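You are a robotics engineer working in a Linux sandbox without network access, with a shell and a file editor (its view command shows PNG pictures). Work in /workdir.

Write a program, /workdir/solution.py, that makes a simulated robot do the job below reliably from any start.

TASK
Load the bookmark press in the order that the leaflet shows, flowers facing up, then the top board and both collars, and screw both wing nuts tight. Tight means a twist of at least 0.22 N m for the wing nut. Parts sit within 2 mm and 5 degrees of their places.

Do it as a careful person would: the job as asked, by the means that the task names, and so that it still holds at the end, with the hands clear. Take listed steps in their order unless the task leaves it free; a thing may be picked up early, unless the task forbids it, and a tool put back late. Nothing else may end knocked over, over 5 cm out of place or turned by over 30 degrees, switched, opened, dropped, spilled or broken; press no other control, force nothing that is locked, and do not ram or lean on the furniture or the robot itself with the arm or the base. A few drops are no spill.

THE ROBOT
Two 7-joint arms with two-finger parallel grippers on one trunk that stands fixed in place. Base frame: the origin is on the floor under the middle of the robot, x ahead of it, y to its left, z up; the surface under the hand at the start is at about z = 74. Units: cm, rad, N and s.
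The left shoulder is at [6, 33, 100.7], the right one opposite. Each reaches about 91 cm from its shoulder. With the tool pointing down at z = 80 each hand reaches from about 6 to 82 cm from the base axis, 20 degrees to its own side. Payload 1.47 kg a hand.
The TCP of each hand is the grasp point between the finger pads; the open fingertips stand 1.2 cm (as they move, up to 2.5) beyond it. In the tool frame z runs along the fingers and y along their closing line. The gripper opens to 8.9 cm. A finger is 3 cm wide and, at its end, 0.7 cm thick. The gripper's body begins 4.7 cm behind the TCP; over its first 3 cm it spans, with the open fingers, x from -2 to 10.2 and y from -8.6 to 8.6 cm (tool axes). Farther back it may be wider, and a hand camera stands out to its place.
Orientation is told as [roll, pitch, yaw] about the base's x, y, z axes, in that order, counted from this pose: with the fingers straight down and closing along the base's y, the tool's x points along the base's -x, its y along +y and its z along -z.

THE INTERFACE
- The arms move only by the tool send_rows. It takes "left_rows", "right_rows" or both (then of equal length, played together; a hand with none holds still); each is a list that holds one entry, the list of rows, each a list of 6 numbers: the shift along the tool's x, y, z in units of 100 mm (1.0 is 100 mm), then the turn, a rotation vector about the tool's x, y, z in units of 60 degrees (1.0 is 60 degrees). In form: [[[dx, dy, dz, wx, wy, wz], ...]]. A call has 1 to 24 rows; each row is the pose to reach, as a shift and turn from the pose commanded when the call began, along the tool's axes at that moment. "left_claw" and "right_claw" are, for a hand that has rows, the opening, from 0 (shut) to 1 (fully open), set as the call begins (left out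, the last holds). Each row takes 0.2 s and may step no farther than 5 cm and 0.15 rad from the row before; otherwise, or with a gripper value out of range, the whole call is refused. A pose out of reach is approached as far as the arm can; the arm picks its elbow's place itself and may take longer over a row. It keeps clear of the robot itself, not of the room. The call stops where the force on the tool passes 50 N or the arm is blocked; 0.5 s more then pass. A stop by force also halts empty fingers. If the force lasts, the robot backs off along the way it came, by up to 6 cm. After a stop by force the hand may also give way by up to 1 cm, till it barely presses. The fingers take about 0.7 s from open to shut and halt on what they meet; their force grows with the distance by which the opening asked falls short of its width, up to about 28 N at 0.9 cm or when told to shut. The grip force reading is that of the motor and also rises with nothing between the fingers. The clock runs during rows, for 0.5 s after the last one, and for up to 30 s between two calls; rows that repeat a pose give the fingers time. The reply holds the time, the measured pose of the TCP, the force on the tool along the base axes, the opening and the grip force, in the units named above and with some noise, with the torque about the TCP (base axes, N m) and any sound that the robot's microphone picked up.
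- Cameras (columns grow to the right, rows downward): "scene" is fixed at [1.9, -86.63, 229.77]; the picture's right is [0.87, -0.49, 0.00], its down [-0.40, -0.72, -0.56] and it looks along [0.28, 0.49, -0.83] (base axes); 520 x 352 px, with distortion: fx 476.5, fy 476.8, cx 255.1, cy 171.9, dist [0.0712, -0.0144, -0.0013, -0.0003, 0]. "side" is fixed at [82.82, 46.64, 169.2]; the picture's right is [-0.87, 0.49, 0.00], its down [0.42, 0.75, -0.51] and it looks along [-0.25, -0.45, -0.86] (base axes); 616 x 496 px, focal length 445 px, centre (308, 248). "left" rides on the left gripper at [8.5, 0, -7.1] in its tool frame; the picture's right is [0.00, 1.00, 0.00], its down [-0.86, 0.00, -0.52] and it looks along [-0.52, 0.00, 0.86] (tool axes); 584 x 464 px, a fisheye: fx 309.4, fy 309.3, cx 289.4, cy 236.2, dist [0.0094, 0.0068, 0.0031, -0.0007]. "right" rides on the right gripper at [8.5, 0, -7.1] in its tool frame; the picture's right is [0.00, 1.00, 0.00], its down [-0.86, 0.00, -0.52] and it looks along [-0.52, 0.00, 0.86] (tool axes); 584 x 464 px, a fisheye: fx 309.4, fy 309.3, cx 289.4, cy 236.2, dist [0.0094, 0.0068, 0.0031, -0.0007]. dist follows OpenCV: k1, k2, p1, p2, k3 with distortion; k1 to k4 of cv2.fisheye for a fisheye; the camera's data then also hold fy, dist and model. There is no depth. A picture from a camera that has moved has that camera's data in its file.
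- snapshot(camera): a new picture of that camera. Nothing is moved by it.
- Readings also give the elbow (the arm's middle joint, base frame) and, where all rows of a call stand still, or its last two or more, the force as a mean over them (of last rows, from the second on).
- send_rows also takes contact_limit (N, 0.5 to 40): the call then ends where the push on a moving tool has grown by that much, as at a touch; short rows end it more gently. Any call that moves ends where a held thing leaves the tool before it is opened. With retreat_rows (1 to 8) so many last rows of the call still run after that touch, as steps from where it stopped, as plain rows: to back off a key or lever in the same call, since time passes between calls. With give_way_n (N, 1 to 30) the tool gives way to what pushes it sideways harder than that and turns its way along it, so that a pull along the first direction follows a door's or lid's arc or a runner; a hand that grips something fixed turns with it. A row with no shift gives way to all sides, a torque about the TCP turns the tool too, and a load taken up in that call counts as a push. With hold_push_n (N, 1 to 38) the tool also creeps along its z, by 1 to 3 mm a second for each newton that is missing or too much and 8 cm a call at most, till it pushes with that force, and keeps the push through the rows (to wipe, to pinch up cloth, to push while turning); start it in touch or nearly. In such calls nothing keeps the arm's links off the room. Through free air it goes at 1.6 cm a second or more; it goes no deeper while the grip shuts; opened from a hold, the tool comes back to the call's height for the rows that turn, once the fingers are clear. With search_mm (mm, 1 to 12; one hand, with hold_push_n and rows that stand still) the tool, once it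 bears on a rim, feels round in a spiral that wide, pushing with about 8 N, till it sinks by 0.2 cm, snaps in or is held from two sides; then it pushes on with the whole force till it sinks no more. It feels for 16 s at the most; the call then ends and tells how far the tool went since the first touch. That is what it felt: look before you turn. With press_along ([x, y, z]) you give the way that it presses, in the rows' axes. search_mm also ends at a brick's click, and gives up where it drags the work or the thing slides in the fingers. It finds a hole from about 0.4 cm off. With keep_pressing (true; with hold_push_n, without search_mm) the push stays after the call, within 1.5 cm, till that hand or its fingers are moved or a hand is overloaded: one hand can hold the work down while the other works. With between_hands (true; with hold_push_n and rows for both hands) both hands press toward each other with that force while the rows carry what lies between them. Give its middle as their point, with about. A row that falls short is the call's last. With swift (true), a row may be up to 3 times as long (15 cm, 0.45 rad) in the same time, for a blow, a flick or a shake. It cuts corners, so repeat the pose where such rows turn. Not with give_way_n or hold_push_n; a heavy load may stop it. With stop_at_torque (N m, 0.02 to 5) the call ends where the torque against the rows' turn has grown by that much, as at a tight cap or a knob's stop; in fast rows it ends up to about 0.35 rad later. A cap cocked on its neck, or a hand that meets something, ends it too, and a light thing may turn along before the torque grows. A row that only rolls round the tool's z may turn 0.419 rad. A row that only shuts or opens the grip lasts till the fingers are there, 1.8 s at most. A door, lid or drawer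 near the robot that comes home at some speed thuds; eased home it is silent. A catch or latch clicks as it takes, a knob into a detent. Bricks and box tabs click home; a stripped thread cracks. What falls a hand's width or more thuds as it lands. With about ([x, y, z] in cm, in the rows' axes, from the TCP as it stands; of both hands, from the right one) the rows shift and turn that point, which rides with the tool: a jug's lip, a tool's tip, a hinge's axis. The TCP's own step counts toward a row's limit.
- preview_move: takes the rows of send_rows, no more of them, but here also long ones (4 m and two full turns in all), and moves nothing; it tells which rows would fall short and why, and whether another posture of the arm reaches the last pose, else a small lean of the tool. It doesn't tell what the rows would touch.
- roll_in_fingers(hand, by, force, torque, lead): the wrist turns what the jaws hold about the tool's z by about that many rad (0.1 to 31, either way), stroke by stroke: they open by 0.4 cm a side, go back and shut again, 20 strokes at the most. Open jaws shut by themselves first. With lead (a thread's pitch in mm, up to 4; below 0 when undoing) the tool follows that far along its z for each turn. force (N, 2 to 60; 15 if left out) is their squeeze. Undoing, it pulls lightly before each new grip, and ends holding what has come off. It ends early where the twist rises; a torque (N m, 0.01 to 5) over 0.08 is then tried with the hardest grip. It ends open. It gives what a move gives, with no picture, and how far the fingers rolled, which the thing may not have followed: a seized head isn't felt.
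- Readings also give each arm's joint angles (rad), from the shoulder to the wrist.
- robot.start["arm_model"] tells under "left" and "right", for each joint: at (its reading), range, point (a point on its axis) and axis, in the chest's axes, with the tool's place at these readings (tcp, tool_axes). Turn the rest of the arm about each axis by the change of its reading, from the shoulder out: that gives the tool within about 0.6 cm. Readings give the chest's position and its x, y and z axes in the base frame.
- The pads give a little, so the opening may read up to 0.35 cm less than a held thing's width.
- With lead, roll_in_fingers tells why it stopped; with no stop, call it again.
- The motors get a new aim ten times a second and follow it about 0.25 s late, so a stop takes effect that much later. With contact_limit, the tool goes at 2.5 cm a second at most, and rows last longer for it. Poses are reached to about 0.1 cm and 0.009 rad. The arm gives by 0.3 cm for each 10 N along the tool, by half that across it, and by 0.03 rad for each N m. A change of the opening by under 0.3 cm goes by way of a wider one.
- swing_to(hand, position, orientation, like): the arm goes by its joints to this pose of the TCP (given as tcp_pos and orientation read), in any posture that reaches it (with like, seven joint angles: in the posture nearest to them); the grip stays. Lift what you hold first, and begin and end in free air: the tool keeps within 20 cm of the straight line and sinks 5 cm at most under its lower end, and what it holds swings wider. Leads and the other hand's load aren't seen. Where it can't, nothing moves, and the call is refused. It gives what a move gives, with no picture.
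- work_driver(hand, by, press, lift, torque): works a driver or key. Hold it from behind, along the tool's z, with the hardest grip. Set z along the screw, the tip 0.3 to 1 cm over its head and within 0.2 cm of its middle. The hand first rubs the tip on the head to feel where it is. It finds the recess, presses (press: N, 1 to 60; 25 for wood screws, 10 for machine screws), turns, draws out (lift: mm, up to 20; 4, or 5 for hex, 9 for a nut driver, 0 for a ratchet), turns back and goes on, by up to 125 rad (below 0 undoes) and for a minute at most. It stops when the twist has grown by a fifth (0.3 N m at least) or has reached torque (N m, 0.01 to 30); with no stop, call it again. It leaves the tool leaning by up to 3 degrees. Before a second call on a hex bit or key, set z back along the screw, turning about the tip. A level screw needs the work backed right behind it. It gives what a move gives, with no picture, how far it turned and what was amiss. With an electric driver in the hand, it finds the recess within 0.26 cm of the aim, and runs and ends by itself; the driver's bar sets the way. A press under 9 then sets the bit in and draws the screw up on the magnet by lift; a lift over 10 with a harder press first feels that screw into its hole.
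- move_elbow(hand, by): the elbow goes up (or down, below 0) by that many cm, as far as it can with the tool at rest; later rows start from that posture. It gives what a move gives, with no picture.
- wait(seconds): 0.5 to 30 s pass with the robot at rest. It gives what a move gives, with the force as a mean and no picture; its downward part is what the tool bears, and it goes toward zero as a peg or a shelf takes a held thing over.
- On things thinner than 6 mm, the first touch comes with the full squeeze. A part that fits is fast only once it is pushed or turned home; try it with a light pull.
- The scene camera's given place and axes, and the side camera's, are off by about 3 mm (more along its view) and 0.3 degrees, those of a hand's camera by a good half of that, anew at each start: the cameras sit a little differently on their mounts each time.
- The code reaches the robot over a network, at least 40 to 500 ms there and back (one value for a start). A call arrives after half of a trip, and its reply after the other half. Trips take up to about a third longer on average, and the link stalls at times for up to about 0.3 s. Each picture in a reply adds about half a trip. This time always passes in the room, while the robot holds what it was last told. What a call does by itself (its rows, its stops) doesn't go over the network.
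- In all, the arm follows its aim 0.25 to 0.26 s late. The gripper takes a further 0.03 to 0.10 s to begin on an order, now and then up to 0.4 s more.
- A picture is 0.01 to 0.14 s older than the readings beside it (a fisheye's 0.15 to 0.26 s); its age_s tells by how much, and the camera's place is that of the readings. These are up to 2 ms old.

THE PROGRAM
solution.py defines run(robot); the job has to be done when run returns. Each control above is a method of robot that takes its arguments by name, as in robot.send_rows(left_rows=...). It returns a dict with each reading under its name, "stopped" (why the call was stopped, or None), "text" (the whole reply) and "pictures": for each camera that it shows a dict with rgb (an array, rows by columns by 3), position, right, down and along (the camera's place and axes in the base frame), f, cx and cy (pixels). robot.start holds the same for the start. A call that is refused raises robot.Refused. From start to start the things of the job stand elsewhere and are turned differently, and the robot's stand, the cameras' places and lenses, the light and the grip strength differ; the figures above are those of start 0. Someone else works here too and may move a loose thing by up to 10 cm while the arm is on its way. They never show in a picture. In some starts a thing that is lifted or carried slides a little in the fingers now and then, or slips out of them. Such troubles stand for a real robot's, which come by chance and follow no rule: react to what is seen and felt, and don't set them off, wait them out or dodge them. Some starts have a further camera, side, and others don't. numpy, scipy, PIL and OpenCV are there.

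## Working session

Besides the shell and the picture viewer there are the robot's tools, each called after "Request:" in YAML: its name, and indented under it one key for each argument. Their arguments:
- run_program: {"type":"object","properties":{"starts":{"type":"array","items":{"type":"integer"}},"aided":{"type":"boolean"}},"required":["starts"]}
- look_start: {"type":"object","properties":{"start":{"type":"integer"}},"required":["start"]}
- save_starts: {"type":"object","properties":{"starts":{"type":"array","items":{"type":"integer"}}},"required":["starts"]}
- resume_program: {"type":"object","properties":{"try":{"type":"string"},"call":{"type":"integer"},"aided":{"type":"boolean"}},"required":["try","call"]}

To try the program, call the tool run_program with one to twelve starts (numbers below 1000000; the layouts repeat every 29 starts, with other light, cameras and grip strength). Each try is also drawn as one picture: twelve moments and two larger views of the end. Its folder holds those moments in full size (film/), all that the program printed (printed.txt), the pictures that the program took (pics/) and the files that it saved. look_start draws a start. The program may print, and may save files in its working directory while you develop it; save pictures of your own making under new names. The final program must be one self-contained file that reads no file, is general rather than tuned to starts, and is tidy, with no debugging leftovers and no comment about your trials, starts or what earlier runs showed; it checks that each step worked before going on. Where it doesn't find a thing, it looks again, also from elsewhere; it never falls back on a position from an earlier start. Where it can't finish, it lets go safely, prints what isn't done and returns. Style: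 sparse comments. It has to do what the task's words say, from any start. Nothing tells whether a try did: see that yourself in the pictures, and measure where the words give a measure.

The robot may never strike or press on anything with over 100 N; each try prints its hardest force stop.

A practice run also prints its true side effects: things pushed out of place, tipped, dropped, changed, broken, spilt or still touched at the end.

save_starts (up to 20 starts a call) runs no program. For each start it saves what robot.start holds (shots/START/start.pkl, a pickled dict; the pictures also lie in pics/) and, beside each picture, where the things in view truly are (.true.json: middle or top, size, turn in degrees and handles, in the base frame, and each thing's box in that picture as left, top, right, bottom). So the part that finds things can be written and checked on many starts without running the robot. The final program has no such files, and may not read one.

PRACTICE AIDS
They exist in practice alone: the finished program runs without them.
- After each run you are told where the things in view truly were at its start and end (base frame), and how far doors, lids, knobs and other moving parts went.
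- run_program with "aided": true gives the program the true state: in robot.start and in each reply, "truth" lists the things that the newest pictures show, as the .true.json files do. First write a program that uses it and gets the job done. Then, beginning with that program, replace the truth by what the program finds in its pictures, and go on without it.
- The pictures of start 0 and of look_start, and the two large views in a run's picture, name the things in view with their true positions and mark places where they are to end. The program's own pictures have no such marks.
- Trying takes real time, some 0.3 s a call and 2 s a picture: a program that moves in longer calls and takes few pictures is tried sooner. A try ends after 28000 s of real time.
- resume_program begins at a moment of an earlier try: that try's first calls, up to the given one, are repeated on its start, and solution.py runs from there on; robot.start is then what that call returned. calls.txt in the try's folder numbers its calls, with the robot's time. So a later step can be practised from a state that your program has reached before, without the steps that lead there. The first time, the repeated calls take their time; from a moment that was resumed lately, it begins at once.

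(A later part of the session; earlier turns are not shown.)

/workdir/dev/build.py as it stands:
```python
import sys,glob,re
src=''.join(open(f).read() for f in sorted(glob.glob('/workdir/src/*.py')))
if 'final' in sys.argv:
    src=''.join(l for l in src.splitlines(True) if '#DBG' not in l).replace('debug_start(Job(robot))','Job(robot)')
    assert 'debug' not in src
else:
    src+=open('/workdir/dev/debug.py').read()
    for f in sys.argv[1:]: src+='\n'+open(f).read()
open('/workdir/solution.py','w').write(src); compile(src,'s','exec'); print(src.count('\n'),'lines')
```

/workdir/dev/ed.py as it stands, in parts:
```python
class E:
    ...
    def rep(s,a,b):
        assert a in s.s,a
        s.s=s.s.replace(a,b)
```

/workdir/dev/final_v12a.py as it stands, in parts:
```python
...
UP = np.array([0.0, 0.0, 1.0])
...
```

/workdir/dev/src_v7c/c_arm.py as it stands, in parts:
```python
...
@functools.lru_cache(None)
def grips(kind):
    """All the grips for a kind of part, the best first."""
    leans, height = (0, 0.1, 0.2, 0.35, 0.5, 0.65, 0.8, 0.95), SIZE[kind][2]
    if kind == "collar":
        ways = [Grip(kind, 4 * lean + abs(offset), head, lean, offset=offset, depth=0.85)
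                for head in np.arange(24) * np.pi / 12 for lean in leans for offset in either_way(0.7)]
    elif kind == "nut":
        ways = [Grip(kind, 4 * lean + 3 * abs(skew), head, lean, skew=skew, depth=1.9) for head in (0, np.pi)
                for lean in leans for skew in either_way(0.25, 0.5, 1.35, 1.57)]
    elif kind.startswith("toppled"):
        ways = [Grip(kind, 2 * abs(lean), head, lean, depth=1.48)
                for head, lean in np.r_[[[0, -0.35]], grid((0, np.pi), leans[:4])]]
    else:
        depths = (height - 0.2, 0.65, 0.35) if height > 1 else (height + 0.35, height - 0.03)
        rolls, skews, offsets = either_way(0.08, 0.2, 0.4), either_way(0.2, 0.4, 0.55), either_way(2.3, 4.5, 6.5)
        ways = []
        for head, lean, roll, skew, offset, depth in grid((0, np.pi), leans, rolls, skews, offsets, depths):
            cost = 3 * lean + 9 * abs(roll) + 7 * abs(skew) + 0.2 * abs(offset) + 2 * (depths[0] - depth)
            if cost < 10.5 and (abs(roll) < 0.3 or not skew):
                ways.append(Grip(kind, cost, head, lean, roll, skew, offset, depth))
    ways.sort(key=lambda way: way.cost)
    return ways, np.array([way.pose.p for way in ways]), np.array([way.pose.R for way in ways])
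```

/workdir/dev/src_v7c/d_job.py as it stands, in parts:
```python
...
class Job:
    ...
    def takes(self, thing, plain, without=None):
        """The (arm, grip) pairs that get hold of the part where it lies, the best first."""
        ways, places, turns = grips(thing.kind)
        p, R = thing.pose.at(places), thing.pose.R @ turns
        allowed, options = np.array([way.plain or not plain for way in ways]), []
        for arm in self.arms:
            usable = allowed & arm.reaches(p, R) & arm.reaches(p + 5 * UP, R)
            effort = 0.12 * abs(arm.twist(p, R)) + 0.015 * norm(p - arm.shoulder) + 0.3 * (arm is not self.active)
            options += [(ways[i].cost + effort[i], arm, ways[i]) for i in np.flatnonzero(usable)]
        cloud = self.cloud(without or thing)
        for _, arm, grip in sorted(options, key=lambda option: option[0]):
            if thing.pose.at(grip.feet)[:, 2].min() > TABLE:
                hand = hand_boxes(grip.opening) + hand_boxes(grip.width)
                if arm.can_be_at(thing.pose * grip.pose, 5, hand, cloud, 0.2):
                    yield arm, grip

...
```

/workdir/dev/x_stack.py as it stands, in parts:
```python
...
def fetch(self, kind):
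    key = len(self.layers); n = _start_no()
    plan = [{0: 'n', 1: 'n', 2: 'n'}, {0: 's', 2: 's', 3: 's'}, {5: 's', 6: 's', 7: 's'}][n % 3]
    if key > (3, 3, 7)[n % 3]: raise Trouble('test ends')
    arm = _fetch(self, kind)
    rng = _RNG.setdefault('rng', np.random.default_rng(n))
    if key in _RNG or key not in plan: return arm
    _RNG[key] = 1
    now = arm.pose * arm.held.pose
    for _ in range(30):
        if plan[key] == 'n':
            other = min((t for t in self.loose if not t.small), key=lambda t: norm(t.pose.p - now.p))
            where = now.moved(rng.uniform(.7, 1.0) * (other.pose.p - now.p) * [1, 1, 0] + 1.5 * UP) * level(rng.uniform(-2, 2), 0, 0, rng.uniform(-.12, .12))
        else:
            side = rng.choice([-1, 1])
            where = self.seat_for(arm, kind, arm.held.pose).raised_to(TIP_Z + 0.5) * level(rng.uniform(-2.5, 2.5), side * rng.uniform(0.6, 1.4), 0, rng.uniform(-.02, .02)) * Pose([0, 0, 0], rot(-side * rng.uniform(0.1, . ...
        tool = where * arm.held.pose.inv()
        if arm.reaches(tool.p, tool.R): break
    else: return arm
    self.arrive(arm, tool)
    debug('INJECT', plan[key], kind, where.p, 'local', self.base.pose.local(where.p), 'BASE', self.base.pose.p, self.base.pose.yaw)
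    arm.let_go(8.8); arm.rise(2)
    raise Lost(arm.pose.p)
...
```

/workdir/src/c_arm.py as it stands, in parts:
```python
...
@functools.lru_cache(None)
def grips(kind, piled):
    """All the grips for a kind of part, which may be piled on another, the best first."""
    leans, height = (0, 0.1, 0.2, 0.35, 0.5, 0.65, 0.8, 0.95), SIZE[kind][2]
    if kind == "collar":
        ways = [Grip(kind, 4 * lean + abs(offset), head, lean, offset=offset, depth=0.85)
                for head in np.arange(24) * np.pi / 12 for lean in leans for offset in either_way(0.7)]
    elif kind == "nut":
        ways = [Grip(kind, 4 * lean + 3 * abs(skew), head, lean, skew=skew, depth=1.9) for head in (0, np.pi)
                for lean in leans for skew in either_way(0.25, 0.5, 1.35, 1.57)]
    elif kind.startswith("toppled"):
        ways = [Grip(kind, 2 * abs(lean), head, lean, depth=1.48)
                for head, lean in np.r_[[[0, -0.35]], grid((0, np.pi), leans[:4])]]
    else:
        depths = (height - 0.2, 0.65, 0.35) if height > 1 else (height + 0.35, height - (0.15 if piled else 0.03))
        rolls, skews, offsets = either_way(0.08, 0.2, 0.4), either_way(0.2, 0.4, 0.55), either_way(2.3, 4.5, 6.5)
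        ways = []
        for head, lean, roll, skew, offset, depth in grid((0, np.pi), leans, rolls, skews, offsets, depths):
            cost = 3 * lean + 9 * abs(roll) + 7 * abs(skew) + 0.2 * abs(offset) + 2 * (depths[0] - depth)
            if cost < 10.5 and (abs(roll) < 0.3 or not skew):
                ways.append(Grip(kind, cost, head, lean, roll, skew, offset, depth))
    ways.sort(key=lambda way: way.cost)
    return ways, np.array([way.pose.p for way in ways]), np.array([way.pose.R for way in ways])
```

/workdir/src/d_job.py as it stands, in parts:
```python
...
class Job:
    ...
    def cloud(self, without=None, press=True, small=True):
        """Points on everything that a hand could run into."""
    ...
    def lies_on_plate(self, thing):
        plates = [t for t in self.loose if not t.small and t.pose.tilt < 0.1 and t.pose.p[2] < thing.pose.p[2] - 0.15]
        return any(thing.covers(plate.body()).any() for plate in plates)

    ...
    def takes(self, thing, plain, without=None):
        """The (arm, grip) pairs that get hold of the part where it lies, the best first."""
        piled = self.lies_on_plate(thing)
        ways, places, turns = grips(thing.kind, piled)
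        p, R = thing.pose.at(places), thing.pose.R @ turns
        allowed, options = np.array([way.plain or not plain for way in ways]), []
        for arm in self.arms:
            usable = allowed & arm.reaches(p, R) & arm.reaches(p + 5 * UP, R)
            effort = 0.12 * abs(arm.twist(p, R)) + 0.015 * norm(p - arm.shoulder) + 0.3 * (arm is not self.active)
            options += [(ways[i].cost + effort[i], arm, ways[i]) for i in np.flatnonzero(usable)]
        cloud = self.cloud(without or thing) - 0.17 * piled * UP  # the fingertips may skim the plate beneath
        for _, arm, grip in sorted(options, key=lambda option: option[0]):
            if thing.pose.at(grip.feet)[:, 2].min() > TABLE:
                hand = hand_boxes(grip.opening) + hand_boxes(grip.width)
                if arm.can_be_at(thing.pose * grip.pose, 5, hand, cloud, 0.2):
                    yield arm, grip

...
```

```bash
cd /workdir; python dev/build.py final; for d in runs/041_*; do echo "== $d $(cat $d/printed.txt | tail -1)"; grep -E "INJECT|fetch|tip over|drag |shove |DONE" $d/log.txt | awk '/INJECT n|INJECT s board/{p=1} p{print} /DONE/{p=0}' | cut -c1-90; done
```

```text
1965 lines
== runs/041_start513 Not done: card, blue, felt, board, collar, collar, nut, nut (test ends)
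[40] INJECT n felt [ 56.535 -37.186  79.219] local [-32.497  -1.944   5.223] BASE [55.098 
[48] fetch felt [ 56.418 -37.185  75.56 ] right True cost 1.600 skew 0.000 [-0.046 -0.    
[65] DONE felt
[74] INJECT n pink [ 53.523 -36.96   79.209] local [-32.315   1.083   5.209] BASE [55.151 
[82] fetch pink [ 53.484 -37.022  75.595] right True cost 1.000 skew 0.000 [0.    0.    2.
[90] fetch pink [ 53.485 -37.027  75.55 ] right True cost 1.000 skew 0.000 [0.    0.    2.
[101] fetch pink [ 52.574 -36.89   76.494] right True cost 0.000 skew 0.000 [0.    0.    1
[104] fetch pink [ 52.482 -36.832  75.559] right True cost 1.000 skew 0.000 [0.    0.    2
[111] fetch pink [ 52.477 -36.843  75.569] right True cost 1.000 skew 0.000 [0.    0.    2
[118] fetch pink [ 52.54  -36.833  75.586] right True cost 1.000 skew 0.000 [0.    0.    2
[125] fetch pink [ 52.267 -36.808  75.58 ] right True cost 1.000 skew 0.000 [0.    0.    2
[130] fetch pink [ 51.564 -36.675  75.584] right True cost 1.000 skew 0.000 [0.    0.    2
[144] fetch pink [ 50.813 -36.51   75.597] right True cost 1.000 skew 0.000 [0.    0.    2
[152] fetch pink [ 50.863 -36.504  75.577] right True cost 1.000 skew 0.000 [0.    0.    2
[157] fetch pink [ 50.304 -36.385  75.619] right True cost 1.000 skew 0.000 [0.    0.    2
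[164] fetch pink [ 50.295 -36.349  75.595] right True cost 1.000 skew 0.000 [0.    0.    2
[175] fetch pink [ 49.15  -36.226  75.557] right True cost 0.760 skew 0.000 [0.    0.    2
[195] DONE pink
[216] INJECT n card [ 42.915 -33.303  79.158] local [-28.817  11.743   5.158] BASE [55.143
[224] fetch card [ 42.939 -33.35   75.375] right True cost 1.000 skew 0.000 [0.    0.    2
[234] fetch card [ 42.94  -33.333  75.415] right True cost 1.000 skew 0.000 [0.    0.    2
[253] DONE card
== runs/041_start522 Not done: card, blue, felt, board, collar, collar, nut, nut (test ends)
[41] INJECT n felt [ 61.419 -27.987  79.077] local [  5.528 -32.052   5.093] BASE [45.884 
[49] fetch felt [ 61.41  -28.038  75.547] right True cost 2.060 skew 0.000 [ 2.254 -0.    
[76] DONE felt
[85] INJECT n pink [ 44.524 -29.41   79.194] local [-10.816 -28.027   5.194] BASE [45.838 
[93] fetch pink [ 44.604 -29.381  75.492] right True cost 1.000 skew 0.000 [-0.    -0.    
[100] fetch pink [ 44.625 -29.37   75.449] right True cost 1.000 skew 0.000 [-0.    -0.   
[105] fetch pink [ 45.31  -29.219  75.789] right True cost 0.600 skew 0.000 [0.046 0.    2
[122] fetch pink [ 45.24  -19.687  75.285] right True cost 0.000 skew 0.000 [0.    0.    1
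[141] DONE pink
[150] INJECT n card [ 44.776 -32.784  79.078] local [-11.637 -31.33    5.078] BASE [45.842
[158] fetch card [ 44.895 -32.863  76.492] right True cost 0.000 skew 0.000 [-0.    -0.   
[169] fetch card [ 44.861 -32.826  75.449] right True cost 1.600 skew 0.000 [-0.046 -0.   
[185] DONE card
== runs/041_start525 Not done: card, blue, felt, board, collar, collar, nut, nut (test ends)
[40] INJECT n felt [ 57.2   -10.892  79.161] local [-27.077  19.968   5.174] BASE [37.535 
[48] fetch felt [ 57.171 -10.843  75.563] right True cost 1.600 skew 0.000 [0.046 0.    2.
[66] DONE felt
[75] INJECT n pink [54.043 -9.295 79.173] local [-23.572  19.484   5.173] BASE [37.507 16.
[83] fetch pink [54.023 -9.269 75.581] right True cost 1.000 skew 0.000 [0.    0.    2.385
[91] fetch pink [54.056 -9.275 75.584] right True cost 1.000 skew 0.000 [0.    0.    2.385
[96] fetch pink [53.545 -9.4   75.568] right True cost 1.000 skew 0.000 [0.    0.    2.385
[115] DONE pink
[124] INJECT n card [ 42.631 -10.834  79.151] local [-13.215  24.395   5.151] BASE [37.49 
[132] fetch card [ 42.629 -10.827  75.458] right True cost 1.000 skew 0.000 [0.    0.    2
[143] fetch card [ 42.67  -10.824  75.488] right True cost 1.000 skew 0.000 [0.    0.    2
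[148] fetch card [ 41.913 -11.038  75.45 ] right True cost 1.000 skew 0.000 [0.    0.    2
[170] DONE card
== runs/041_start528 Not done: card, blue, felt, board, collar, collar, nut, nut (test ends)
[41] INJECT n felt [ 62.905 -23.669  79.198] local [  3.093 -41.083   5.191] BASE [37.818 
[49] fetch felt [ 63.048 -23.674  76.48 ] right True cost 0.000 skew 0.000 [-0.    -0.    
[54] fetch felt [ 62.949 -23.683  75.666] right True cost 1.000 skew 0.000 [-0.    -0.    
[73] DONE felt
[82] INJECT n pink [ 48.101 -24.956  79.136] local [ -9.988 -34.001   5.136] BASE [37.857 
[90] fetch pink [ 47.964 -25.03   75.487] right True cost 1.000 skew 0.000 [-0.    -0.    
[100] fetch pink [ 47.972 -25.005  75.507] right True cost 1.000 skew 0.000 [-0.    -0.   
[107] fetch pink [ 47.943 -25.04   75.447] right True cost 1.000 skew 0.000 [-0.    -0.   
[118] fetch pink [ 49.224 -24.768  75.515] right True cost 1.000 skew 0.000 [-0.    -0.   
[125] fetch pink [ 49.181 -24.781  75.492] right True cost 1.000 skew 0.000 [-0.    -0.   
[130] fetch pink [ 49.855 -24.669  75.462] right True cost 1.000 skew 0.000 [-0.    -0.   
[140] fetch pink [ 49.871 -24.651  75.488] right True cost 1.000 skew 0.000 [-0.    -0.   
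[151] fetch pink [ 48.773 -24.852  75.48 ] right True cost 1.000 skew 0.000 [-0.    -0.   
[167] fetch pink [ 49.203 -24.751  75.398] right True cost 1.000 skew 0.000 [-0.    -0.   
[177] fetch pink [ 49.185 -24.736  75.478] right True cost 1.000 skew 0.000 [-0.    -0.   
[187] fetch pink [ 49.085 -24.757  75.478] right True cost 1.000 skew 0.000 [-0.    -0.   
[197] fetch pink [ 48.876 -24.797  75.477] right True cost 1.000 skew 0.000 [-0.    -0.   
[216] DONE pink
[225] INJECT n card [ 49.62  -26.192  79.117] local [ -9.32  -35.908   5.117] BASE [37.828
[233] fetch card [ 49.571 -26.153  75.39 ] right True cost 1.000 skew 0.000 [-0.    -0.   
[258] DONE card
== runs/041_start530 Not done: collar, collar, nut, nut (test ends)
== runs/041_start531 Not done: card, blue, felt, board, collar, collar, nut, nut (test ends)
[41] INJECT n felt [ 65.12  -22.753  79.233] local [-29.555  11.916   5.238] BASE [62.588 
[49] fetch felt [ 65.081 -22.682  75.585] right False cost 2.050 skew 0.000 [-0.056 -0.   
[54] fetch felt [ 65.058 -22.679  75.592] right True cost 1.000 skew 0.000 [0.    0.    2.
[72] DONE felt
[82] INJECT n pink [ 64.594 -25.216  79.216] local [-31.462  13.527   5.216] BASE [62.571 
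[90] fetch pink [ 64.562 -25.34   75.582] right True cost 1.000 skew 0.000 [-0.    -0.    
[97] fetch pink [ 64.576 -25.341  75.582] right True cost 1.000 skew 0.000 [-0.    -0.    
[108] fetch pink [ 63.479 -25.492  75.587] right True cost 1.000 skew 0.000 [-0.    -0.   
[115] fetch pink [ 63.475 -25.492  75.583] right True cost 1.000 skew 0.000 [-0.    -0.   
[122] fetch pink [ 63.505 -25.499  75.594] right True cost 1.000 skew 0.000 [-0.    -0.   
[129] fetch pink [ 63.481 -25.513  75.587] right True cost 1.000 skew 0.000 [-0.    -0.   
[134] fetch pink [ 62.771 -25.627  75.614] right True cost 1.000 skew 0.000 [-0.    -0.   
[151] DONE pink
[172] INJECT n card [ 49.551 -25.614  78.953] local [-25.051  27.131   4.953] BASE [62.565
[180] fetch card [ 49.612 -25.613  75.424] right True cost 1.600 skew 0.000 [-0.046 -0.   
[197] DONE card
== runs/041_start534 Not done: card, blue, felt, board, collar, collar, nut, nut (test ends)
[40] INJECT n felt [ 60.439 -34.051  79.176] local [-33.194  -3.86    5.184] BASE [53.395 
[48] fetch felt [ 60.409 -34.186  75.521] right False cost 2.050 skew 0.000 [0.056 0.    2
[67] fetch felt [ 66.384 -37.929  75.206] right True cost 0.000 skew 0.000 [0.    0.    1.
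[83] DONE felt
[92] INJECT n pink [ 58.45  -35.489  79.203] local [-34.441  -1.734   5.203] BASE [53.433 
[100] fetch pink [ 58.408 -35.444  75.582] right True cost 1.000 skew 0.000 [0.    0.    2
[107] fetch pink [ 58.414 -35.423  75.565] right True cost 1.000 skew 0.000 [0.    0.    2
[112] fetch pink [ 57.852 -35.117  75.566] right True cost 1.000 skew 0.000 [0.    0.    2
[122] fetch pink [ 57.835 -35.122  75.549] right True cost 1.000 skew 0.000 [0.    0.    2
[129] fetch pink [ 57.412 -34.902  75.6  ] right True cost 1.000 skew 0.000 [0.    0.    2
[143] fetch pink [ 56.186 -34.314  75.573] right True cost 1.000 skew 0.000 [0.    0.    2
[150] fetch pink [ 56.219 -34.289  75.584] right True cost 1.000 skew 0.000 [0.    0.    2
[161] fetch pink [ 55.451 -33.931  75.585] right True cost 1.000 skew 0.000 [0.    0.    2
[168] fetch pink [ 55.464 -33.912  75.565] right True cost 1.000 skew 0.000 [0.    0.    2
[173] fetch pink [ 54.877 -33.672  75.559] right True cost 1.000 skew 0.000 [0.    0.    2
[192] DONE pink
[212] INJECT n card [ 43.351 -30.765  79.175] local [-28.294  12.88    5.175] BASE [53.448
[220] fetch card [ 43.384 -30.799  75.468] right True cost 2.060 skew 0.000 [-2.254  0.   
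[222] fetch card [ 43.392 -30.75   75.455] right True cost 1.000 skew 0.000 [0.    0.    2
[238] DONE card
== runs/041_start536 Not done: collar, collar, nut, nut (test ends)
[258] INJECT s board [ 46.902 -12.621  81.8  ] local [0.265 0.615 7.8  ] BASE [ 46.74  -13
[267] fetch board [46.203 -8.693 75.745] right True cost 1.760 skew 0.000 [2.3   0.    3.0
[298] fetch board [48.643 21.727 75.197] left True cost 0.000 skew 0.000 [-0.    -0.     2
[322] fetch board [56.  0. 74.] left True cost 0.000 skew 0.000 [-0.    -0.     2.435]
[347] fetch board [53.  0. 74.] right True cost 0.000 skew 0.000 [0.    0.    2.435]
[370] DONE board
== runs/041_start537 Not done: card, blue, felt, board, collar, collar, nut, nut (test ends)
[41] INJECT n felt [ 62.023 -32.68   79.239] local [ 22.164 -29.882   5.25 ] BASE [38.289 
[49] fetch felt [ 61.939 -32.755  75.593] right True cost 1.000 skew 0.000 [0.    0.    2.
[67] DONE felt
[76] INJECT n pink [ 45.237 -32.771  79.226] local [  5.395 -29.029   5.226] BASE [38.285 
[84] fetch pink [ 45.262 -32.837  75.49 ] right True cost 1.000 skew 0.000 [0.    0.    2.
[92] fetch pink [ 45.284 -32.858  75.498] right True cost 1.000 skew 0.000 [0.    0.    2.
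[102] fetch pink [ 45.539 -32.846  75.499] right True cost 1.000 skew 0.000 [0.    0.    2
[112] fetch pink [ 45.752 -32.856  75.5  ] right True cost 1.000 skew 0.000 [0.    0.    2
[119] fetch pink [ 45.733 -32.857  75.5  ] right True cost 1.000 skew 0.000 [0.    0.    2
[126] fetch pink [ 45.745 -32.853  75.511] right True cost 1.000 skew 0.000 [0.    0.    2
[137] fetch pink [ 46.57  -32.904  75.484] right True cost 1.000 skew 0.000 [0.    0.    2
[145] fetch pink [ 46.588 -32.904  75.484] right True cost 1.000 skew 0.000 [0.    0.    2
[152] fetch pink [ 46.644 -32.895  75.523] right True cost 1.000 skew 0.000 [0.    0.    2
[159] fetch pink [ 47.004 -32.923  75.516] right True cost 1.000 skew 0.000 [0.    0.    2
[170] fetch pink [ 47.861 -32.959  75.517] right True cost 1.000 skew 0.000 [0.    0.    2
[178] fetch pink [ 47.861 -32.96   75.508] right True cost 1.000 skew 0.000 [0.    0.    2
[185] fetch pink [ 48.273 -32.97   75.511] right True cost 1.000 skew 0.000 [0.    0.    2
[187] fetch pink [ 48.851 -33.003  75.526] right True cost 1.000 skew 0.000 [0.    0.    2
[194] fetch pink [ 48.843 -33.011  75.516] right True cost 1.000 skew 0.000 [0.    0.    2
[199] drag pink [ 49.468 -32.968  75.492] 0.004 6.000 12.000 1.178 0.000 0 0.000 right [ 5
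[215] fetch pink [ 54.12  -17.032  75.497] right True cost 0.000 skew 0.000 [0.    0.    1
[223] fetch pink [ 54.146 -17.021  75.523] right True cost 0.000 skew 0.000 [0.    0.    1
[234] fetch pink [ 56.22  -16.813  75.471] right True cost 0.000 skew 0.000 [0.    0.    1
[253] DONE pink
[274] INJECT n card [ 49.752 -30.394  79.101] local [ 10.005 -26.901   5.101] BASE [38.305
[282] fetch card [ 49.7   -30.397  75.158] right False cost 1.900 skew 0.000 [ 6.454 -0.  
[300] fetch card [ 52.23  -33.946  75.199] right True cost 0.000 skew 0.000 [-0.    -0.   
[305] fetch card [ 52.335 -33.9    74.921] right True cost 0.000 skew 0.000 [-0.    -0.   
[324] DONE card
== runs/041_start540 Not done: card, blue, felt, board, collar, collar, nut, nut (test ends)
[41] INJECT n felt [ 56.426 -29.887  79.128] local [  1.419 -30.01    5.135] BASE [50.076 
[49] fetch felt [ 56.569 -29.888  75.577] right True cost 1.300 skew 0.000 [0.026 0.    2.
[66] DONE felt
[75] INJECT n pink [ 54.331 -28.238  79.118] local [ -0.417 -27.975   5.118] BASE [50.117 
[83] fetch pink [ 54.384 -28.14   75.578] right True cost 1.000 skew 0.000 [0.    0.    2.
[91] fetch pink [ 54.4   -28.176  75.599] right True cost 1.000 skew 0.000 [0.    0.    2.
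[98] fetch pink [ 54.463 -28.215  75.618] right True cost 1.000 skew 0.000 [0.    0.    2.
[108] fetch pink [ 54.934 -28.164  75.592] right True cost 1.000 skew 0.000 [0.    0.    2
[124] DONE pink
[144] INJECT n card [ 41.142 -30.297  78.995] local [-13.755 -27.848   4.995] BASE [50.132
[152] fetch card [ 41.165 -30.401  75.461] right True cost 1.000 skew 0.000 [-0.    -0.   
[162] fetch card [ 41.16  -30.382  75.443] right True cost 1.000 skew 0.000 [-0.    -0.   
[164] fetch card [ 40.622 -30.489  75.486] right True cost 1.000 skew 0.000 [-0.    -0.   
[171] fetch card [ 40.604 -30.478  75.462] right True cost 1.000 skew 0.000 [-0.    -0.   
[182] fetch card [ 42.194 -30.075  75.418] right True cost 1.000 skew 0.000 [-0.    -0.   
[201] shove card [48.841 -7.284 74.887] 0.359 10.000 3.184 0.000 0.000 1.570 left [38.85 -
[207] shove card [48.753 -7.241 74.823] 0.308 10.000 3.183 0.000 0.000 1.570 left [38.761 
[224] fetch card [39.38  -7.918 73.995] right True cost 1.220 skew 0.000 [-2.3    0.     2
[247] DONE card
```

```bash
cd /workdir && python - <<'E'
import sys; sys.path.insert(0,'/workdir/dev')
from ed import E
with E('src/d_job.py') as e:
    e.rep('''        piled = self.lies_on_plate(thing)
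        ways, places, turns = grips(thing.kind, piled)
''','''        ways, places, turns = grips(thing.kind)
''')
    e.rep('''        cloud = self.cloud(without or thing) - 0.17 * piled * UP  # the fingertips may skim the plate beneath
''','''        cloud = self.cloud(without or thing)
        if self.lies_on_plate(thing):  # the fingertips may skim the plate beneath
            cloud -= 0.3 * UP
''')
with E('src/c_arm.py') as e:
    e.rep('''def grips(kind, piled):
    """All the grips for a kind of part, which may be piled on another, the best first."""''','''def grips(kind):
    """All the grips for a kind of part, the best first."""''')
    e.rep("(height + 0.35, height - (0.15 if piled else 0.03))","(height + 0.35, height - 0.03)")
with E('dev/x_stack.py') as e:
    e.rep("(3, 3, 7)","(2, 3, 7)")
E
python dev/build.py dev/x_stack.py
```

```text
2090 lines
```

Request:
run_program:
  starts: [531,540,528,534,537,513]

```text
start 531: the program ran to its end; ended at 571 s after 285 calls; force stops 0; side effects: none; picture: runs/042_start531/film.png
truly, at the start (base frame, cm): press base middle [62.6, 9.0, 77.6], turned 116.0 degrees; felt pad middle [56.8, 36.3, 75.4], turned -92.0 degrees; pink blotter middle [56.8, -25.8, 75.3], turned -81.0 degrees; corrugated card middle [40.4, 36.9, 75.4], turned -92.0 degrees; white blotter middle [48.6, 36.6, 75.3], turned -92.0 degrees; corrugated card middle [64.9, -24.5, 75.4], turned -81.0 degrees; blue blotter middle [48.7, -27.1, 75.3], turned -81.0 degrees; felt pad middle [73.0, -23.2, 75.4], turned -81.0 degrees; top board middle [76.1, 44.4, 74.6], turned 72.0 degrees; brass collar middle [47.6, 17.1, 74.5], turned -13.0 degrees; brass collar middle [45.9, -7.9, 74.5], turned 139.0 degrees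; wing nut middle [73.8, -1.5, 75.0], turned -108.0 degrees; wing nut middle [83.6, -21.8, 75.0], turned -96.0 degrees; layer rest middle [52.7, 36.4, 74.6], turned -92.0 degrees; layer rest middle [60.9, -25.1, 74.6], turned -81.0 degrees
truly, at the end (base frame, cm): press base middle [62.6, 9.0, 77.6], turned 117.0 degrees; felt pad middle [56.8, 36.3, 75.4], turned -92.0 degrees; pink blotter middle [62.5, 9.0, 76.2], turned 116.0 degrees; corrugated card middle [40.4, 36.9, 75.4], turned -92.0 degrees; white blotter middle [48.6, 36.6, 75.3], turned -92.0 degrees; corrugated card middle [62.6, 8.9, 76.6], turned 117.0 degrees; blue blotter middle [48.8, -27.1, 75.3], turned -81.0 degrees; felt pad middle [62.5, 9.0, 75.8], turned -63.0 degrees; top board middle [76.1, 44.4, 74.6], turned 72.0 degrees; brass collar middle [47.6, 17.1, 74.5], turned -13.0 degrees; brass collar middle [45.9, -7.9, 74.5], turned 139.0 degrees; wing nut middle [73.8, -1.5, 75.0], turned -108.0 degrees; wing nut middle [83.6, -21.8, 75.0], turned -96.0 degrees; layer rest middle [52.7, 36.4, 74.6], turned -92.0 degrees
Not done: white, card, blue, felt, board, collar, collar, nut, nut (test ends)

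start 540: the program ran to its end; ended at 380 s after 183 calls; force stops 0; side effects: none; picture: runs/042_start540/film.png
truly, at the start (base frame, cm): press base middle [50.0, -0.5, 77.6], turned 10.0 degrees; felt pad middle [61.2, 27.8, 75.4], turned -80.0 degrees; pink blotter middle [46.4, -30.7, 75.3], turned -81.0 degrees; corrugated card middle [45.0, 25.0, 75.4], turned -80.0 degrees; white blotter middle [53.1, 26.4, 75.3], turned -80.0 degrees; corrugated card middle [54.5, -29.4, 75.4], turned -81.0 degrees; blue blotter middle [38.3, -31.9, 75.3], turned -81.0 degrees; felt pad middle [62.6, -28.2, 75.4], turned -81.0 degrees; top board middle [82.0, 36.0, 74.9], turned 38.0 degrees; brass collar middle [72.1, 12.4, 74.5], turned -137.0 degrees; brass collar middle [69.0, -3.2, 74.5], turned 36.0 degrees; wing nut middle [53.4, 11.1, 75.0], turned -23.0 degrees; wing nut middle [70.8, -13.5, 75.0], turned 122.0 degrees; layer rest middle [50.4, -30.0, 74.6], turned -81.0 degrees; layer rest middle [57.1, 27.1, 74.6], turned -80.0 degrees
truly, at the end (base frame, cm): press base middle [50.0, -0.5, 77.6], turned 10.0 degrees; felt pad middle [61.2, 27.8, 75.4], turned -80.0 degrees; pink blotter middle [49.9, -0.6, 76.2], turned -171.0 degrees; corrugated card middle [50.1, -0.6, 76.6], turned 10.0 degrees; white blotter middle [53.1, 26.4, 75.3], turned -80.0 degrees; corrugated card middle [45.3, -15.7, 74.2], turned 7.0 degrees; blue blotter middle [38.3, -31.9, 75.3], turned -81.0 degrees; felt pad middle [50.0, -0.6, 75.8], turned -170.0 degrees; top board middle [82.0, 36.0, 74.9], turned 38.0 degrees; brass collar middle [72.1, 12.4, 74.5], turned -137.0 degrees; brass collar middle [69.0, -3.2, 74.5], turned 36.0 degrees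; wing nut middle [53.4, 11.1, 75.0], turned -23.0 degrees; wing nut middle [70.8, -13.5, 75.0], turned 122.0 degrees; layer rest middle [50.4, -30.0, 74.6], turned -81.0 degrees
Not done: white, card, blue, felt, board, collar, collar, nut, nut (test ends)

start 528: the program ran to its end; ended at 300 s after 153 calls; force stops 0; side effects: none; picture: runs/042_start528/film.png
truly, at the start (base frame, cm): press base middle [37.9, 9.0, 77.6], turned 33.0 degrees; felt pad middle [55.6, 37.1, 75.4], turned -72.0 degrees; pink blotter middle [54.5, -24.8, 75.3], turned -76.0 degrees; corrugated card middle [40.0, 31.9, 75.4], turned -72.0 degrees; white blotter middle [47.8, 34.5, 75.3], turned -72.0 degrees; corrugated card middle [62.5, -22.8, 75.4], turned -76.0 degrees; blue blotter middle [46.6, -26.8, 75.3], turned -76.0 degrees; felt pad middle [70.4, -20.9, 75.4], turned -76.0 degrees; top board middle [81.9, 42.8, 74.6], turned -76.0 degrees; brass collar middle [66.0, 19.6, 74.5], turned -19.0 degrees; brass collar middle [69.9, 2.9, 74.5], turned 56.0 degrees; wing nut middle [66.0, 7.9, 75.0], turned 40.0 degrees; wing nut middle [71.6, -3.5, 75.0], turned 148.0 degrees; layer rest middle [51.7, 35.8, 74.6], turned -72.0 degrees; layer rest middle [58.5, -23.8, 74.6], turned -76.0 degrees
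truly, at the end (base frame, cm): press base middle [37.9, 9.0, 77.6], turned 33.0 degrees; felt pad middle [55.6, 37.1, 75.4], turned -72.0 degrees; pink blotter middle [37.8, 8.9, 76.2], turned 33.0 degrees; corrugated card middle [40.0, 31.9, 75.4], turned -72.0 degrees; white blotter middle [47.8, 34.5, 75.3], turned -72.0 degrees; corrugated card middle [38.0, 8.9, 76.6], turned 33.0 degrees; blue blotter middle [46.5, -26.8, 75.3], turned -76.0 degrees; felt pad middle [37.8, 9.0, 75.8], turned 33.0 degrees; top board middle [81.9, 42.8, 74.6], turned -76.0 degrees; brass collar middle [66.0, 19.6, 74.5], turned -19.0 degrees; brass collar middle [69.9, 2.9, 74.5], turned 56.0 degrees; wing nut middle [66.0, 7.9, 75.0], turned 40.0 degrees; wing nut middle [71.6, -3.5, 75.0], turned 148.0 degrees; layer rest middle [51.7, 35.8, 74.6], turned -72.0 degrees
Not done: white, card, blue, felt, board, collar, collar, nut, nut (test ends)

start 534: the program ran to its end; ended at 376 s after 158 calls; force stops 0; side effects: none; picture: runs/042_start534/film.png
truly, at the start (base frame, cm): press base middle [53.4, -1.4, 77.6], turned 96.0 degrees; felt pad middle [60.1, 26.4, 75.4], turned -102.0 degrees; pink blotter middle [50.9, -32.4, 75.3], turned -110.0 degrees; corrugated card middle [44.1, 30.0, 75.4], turned -102.0 degrees; white blotter middle [52.1, 28.2, 75.3], turned -102.0 degrees; corrugated card middle [58.6, -35.2, 75.4], turned -110.0 degrees; blue blotter middle [43.2, -29.6, 75.3], turned -110.0 degrees; felt pad middle [66.3, -38.0, 75.4], turned -110.0 degrees; top board middle [84.5, 31.1, 74.6], turned 124.0 degrees; brass collar middle [84.5, -31.0, 74.5], turned 29.0 degrees; brass collar middle [71.0, -19.0, 74.5],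 turned 69.0 degrees; wing nut middle [62.9, -3.4, 75.0], turned -20.0 degrees; wing nut middle [43.9, 1.7, 75.0], turned 135.0 degrees; layer rest middle [56.1, 27.3, 74.6], turned -102.0 degrees; layer rest middle [54.8, -33.8, 74.6], turned -110.0 degrees
truly, at the end (base frame, cm): press base middle [53.4, -1.4, 77.6], turned 96.0 degrees; felt pad middle [60.1, 26.4, 75.4], turned -102.0 degrees; pink blotter middle [53.4, -1.4, 76.2], turned -85.0 degrees; corrugated card middle [44.1, 30.0, 75.4], turned -102.0 degrees; white blotter middle [52.1, 28.2, 75.3], turned -102.0 degrees; corrugated card middle [53.3, -1.4, 76.6], turned -85.0 degrees; blue blotter middle [43.3, -29.6, 75.3], turned -110.0 degrees; felt pad middle [53.5, -1.5, 75.8], turned -85.0 degrees; top board middle [84.5, 31.1, 74.6], turned 124.0 degrees; brass collar middle [84.5, -31.0, 74.5], turned 29.0 degrees; brass collar middle [71.0, -19.0, 74.5], turned 69.0 degrees; wing nut middle [62.9, -3.4, 75.0], turned -20.0 degrees; wing nut middle [43.9, 1.7, 75.0], turned 135.0 degrees; layer rest middle [54.8, -33.8, 74.6], turned -110.0 degrees; layer rest middle [56.1, 27.3, 74.6], turned -102.0 degrees
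Not done: white, card, blue, felt, board, collar, collar, nut, nut (test ends)

start 537: the program ran to its end; ended at 617 s after 291 calls; force stops 0; side effects: none; picture: runs/042_start537/film.png
truly, at the start (base frame, cm): press base middle [38.3, -4.0, 77.6], turned -177.0 degrees; felt pad middle [61.3, 23.3, 75.4], turned -105.0 degrees; pink blotter middle [52.2, -33.9, 75.3], turned -91.0 degrees; corrugated card middle [45.4, 27.5, 75.4], turned -105.0 degrees; white blotter middle [53.4, 25.4, 75.3], turned -105.0 degrees; corrugated card middle [60.4, -34.0, 75.4], turned -91.0 degrees; blue blotter middle [44.0, -33.7, 75.3], turned -91.0 degrees; felt pad middle [68.6, -34.2, 75.4], turned -91.0 degrees; top board middle [69.2, 21.2, 75.8], turned -105.0 degrees; brass collar middle [55.8, -2.7, 74.5], turned -76.0 degrees; brass collar middle [70.9, -16.2, 74.5], turned -137.0 degrees; wing nut middle [48.9, 7.2, 75.0], turned 60.0 degrees; wing nut middle [63.0, -8.1, 75.0], turned 124.0 degrees; layer rest middle [56.3, -33.9, 74.6], turned -91.0 degrees; layer rest middle [57.3, 24.3, 74.6], turned -105.0 degrees
truly, at the end (base frame, cm): press base middle [38.3, -4.0, 77.6], turned -177.0 degrees; felt pad middle [61.3, 23.3, 75.4], turned -105.0 degrees; pink blotter middle [38.4, -3.9, 76.2], turned -177.0 degrees; corrugated card middle [45.4, 27.5, 75.4], turned -105.0 degrees; white blotter middle [53.4, 25.4, 75.3], turned -105.0 degrees; corrugated card middle [50.2, -49.0, 75.4], turned -88.0 degrees; blue blotter middle [44.3, -47.2, 75.3], turned -87.0 degrees; felt pad middle [38.2, -4.0, 75.8], turned -177.0 degrees; top board middle [69.2, 21.2, 75.8], turned -105.0 degrees; brass collar middle [55.8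, -2.7, 74.5], turned -76.0 degrees; brass collar middle [70.9, -16.2, 74.5], turned -137.0 degrees; wing nut middle [48.9, 7.2, 75.0], turned 60.0 degrees; wing nut middle [63.0, -8.1, 75.0], turned 124.0 degrees; layer rest middle [56.4, -46.4, 74.6], turned -87.0 degrees
Not done: card, white, card, blue, felt, board, collar, collar, nut, nut (the card could not be gripped)

start 513: the program ran to its end; ended at 363 s after 170 calls; force stops 0; side effects: none; picture: runs/042_start513/film.png
truly, at the start (base frame, cm): press base middle [55.1, -4.6, 77.6], turned -91.0 degrees; felt pad middle [63.6, 25.2, 75.4], turned -81.0 degrees; pink blotter middle [47.2, -34.1, 75.3], turned -102.0 degrees; corrugated card middle [47.4, 22.7, 75.4], turned -81.0 degrees; white blotter middle [55.5, 23.9, 75.3], turned -81.0 degrees; corrugated card middle [55.2, -35.9, 75.4], turned -102.0 degrees; blue blotter middle [39.2, -32.4, 75.3], turned -102.0 degrees; felt pad middle [63.2, -37.6, 75.4], turned -102.0 degrees; top board middle [75.3, 30.0, 75.8], turned -86.0 degrees; brass collar middle [65.0, 3.0, 74.5], turned -159.0 degrees; brass collar middle [62.5, 7.1, 74.5], turned 79.0 degrees; wing nut middle [47.7, 2.8, 75.0], turned -114.0 degrees; wing nut middle [74.9, 11.8, 75.0], turned 99.0 degrees; layer rest middle [59.6, 24.5, 74.6], turned -81.0 degrees; layer rest middle [51.2, -35.0, 74.6], turned -102.0 degrees
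truly, at the end (base frame, cm): press base middle [55.1, -4.6, 77.6], turned -91.0 degrees; felt pad middle [63.6, 25.2, 75.4], turned -81.0 degrees; pink blotter middle [55.1, -4.6, 76.2], turned -91.0 degrees; corrugated card middle [47.4, 22.7, 75.4], turned -81.0 degrees; white blotter middle [55.5, 23.9, 75.3], turned -81.0 degrees; corrugated card middle [55.0, -4.6, 76.6], turned 89.0 degrees; blue blotter middle [38.1, -50.0, 75.3], turned -101.0 degrees; felt pad middle [55.2, -4.5, 75.8], turned -91.0 degrees; top board middle [75.3, 30.0, 75.8], turned -86.0 degrees; brass collar middle [65.0, 3.0, 74.5], turned -159.0 degrees; brass collar middle [62.5, 7.1, 74.5], turned 79.0 degrees; wing nut middle [47.7, 2.8, 75.0], turned -114.0 degrees; wing nut middle [74.9, 11.8, 75.0], turned 99.0 degrees; layer rest middle [50.4, -49.7, 74.6], turned -101.0 degrees
Not done: white, card, blue, felt, board, collar, collar, nut, nut (test ends)
```

```bash
cd /workdir; python dev/build.py final; for d in runs/042_*; do echo "== $d $(cat $d/printed.txt | tail -1 | cut -d'(' -f2)"; grep -E "INJECT|fetch|tip over|drag |shove |DONE|LOST" $d/log.txt | awk '/INJECT n|INJECT s board/{p=1} p{printf "%s %s %s; ", $1,$2,$3} /DONE/{if(p)print ""; p=0}'; done
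```

```text
1966 lines
== runs/042_start513 test ends)
[40] INJECT n; [42] LOST felt; [48] fetch felt; [64] fetch felt; [80] DONE felt; 
[89] INJECT n; [91] LOST pink; [97] fetch pink; [114] DONE pink; 
[123] INJECT n; [125] LOST card; [131] drag card; [141] LOST card; [147] fetch card; [167] DONE card; 
== runs/042_start528 test ends)
[41] INJECT n; [43] LOST felt; [49] fetch felt; [54] fetch felt; [73] DONE felt; 
[82] INJECT n; [84] LOST pink; [90] fetch pink; [109] DONE pink; 
[118] INJECT n; [120] LOST card; [126] fetch card; [131] fetch card; [150] DONE card; 
== runs/042_start531 test ends)
[41] INJECT n; [43] LOST felt; [49] fetch felt; [55] fetch felt; [71] DONE felt; 
[81] INJECT n; [83] LOST pink; [89] fetch pink; [96] fetch pink; [101] LOST pink; [107] fetch pink; [120] LOST pink; [126] drag pink; [137] LOST pink; [143] fetch pink; [148] fetch pink; [153] fetch pink; [158] fetch pink; [163] fetch pink; [168] fetch pink; [173] fetch pink; [178] fetch pink; [183] drag pink; [190] LOST pink; [196] fetch pink; [203] fetch pink; [217] fetch pink; [233] DONE pink; 
[254] INJECT n; [256] LOST card; [262] fetch card; [264] fetch card; [281] DONE card; 
== runs/042_start534 test ends)
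[40] INJECT n; [42] LOST felt; [48] fetch felt; [66] DONE felt; 
[75] INJECT n; [77] LOST pink; [83] fetch pink; [90] fetch pink; [92] fetch pink; [108] DONE pink; 
[131] INJECT n; [133] LOST card; [139] fetch card; [155] DONE card; 
== runs/042_start537 the card could not be gripped)
[41] INJECT n; [43] LOST felt; [49] fetch felt; [66] DONE felt; 
[75] INJECT n; [77] LOST pink; [83] fetch pink; [94] LOST pink; [100] fetch pink; [122] DONE pink; 
[131] INJECT n; [133] LOST card; [139] fetch card; [153] LOST card; [159] drag card; [169] LOST card; [175] fetch card; [180] fetch card; [185] fetch card; [190] fetch card; [195] fetch card; [200] fetch card; [205] fetch card; [210] fetch card; [215] drag card; [222] LOST card; [228] fetch card; [233] fetch card; [238] fetch card; [243] fetch card; [248] fetch card; [253] fetch card; [258] fetch card; [263] fetch card; [268] drag card; [268] fetch card; [273] drag card; [273] fetch card; [278] drag card; [278] fetch card; [283] drag card; [283] fetch card; == runs/042_start540 test ends)
[41] INJECT n; [43] LOST felt; [49] fetch felt; [71] DONE felt; 
[80] INJECT n; [82] LOST pink; [88] fetch pink; [96] fetch pink; [101] LOST pink; [107] fetch pink; [127] DONE pink; 
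[136] INJECT n; [138] LOST card; [144] fetch card; [157] LOST card; [163] fetch card; [180] DONE card; 
```

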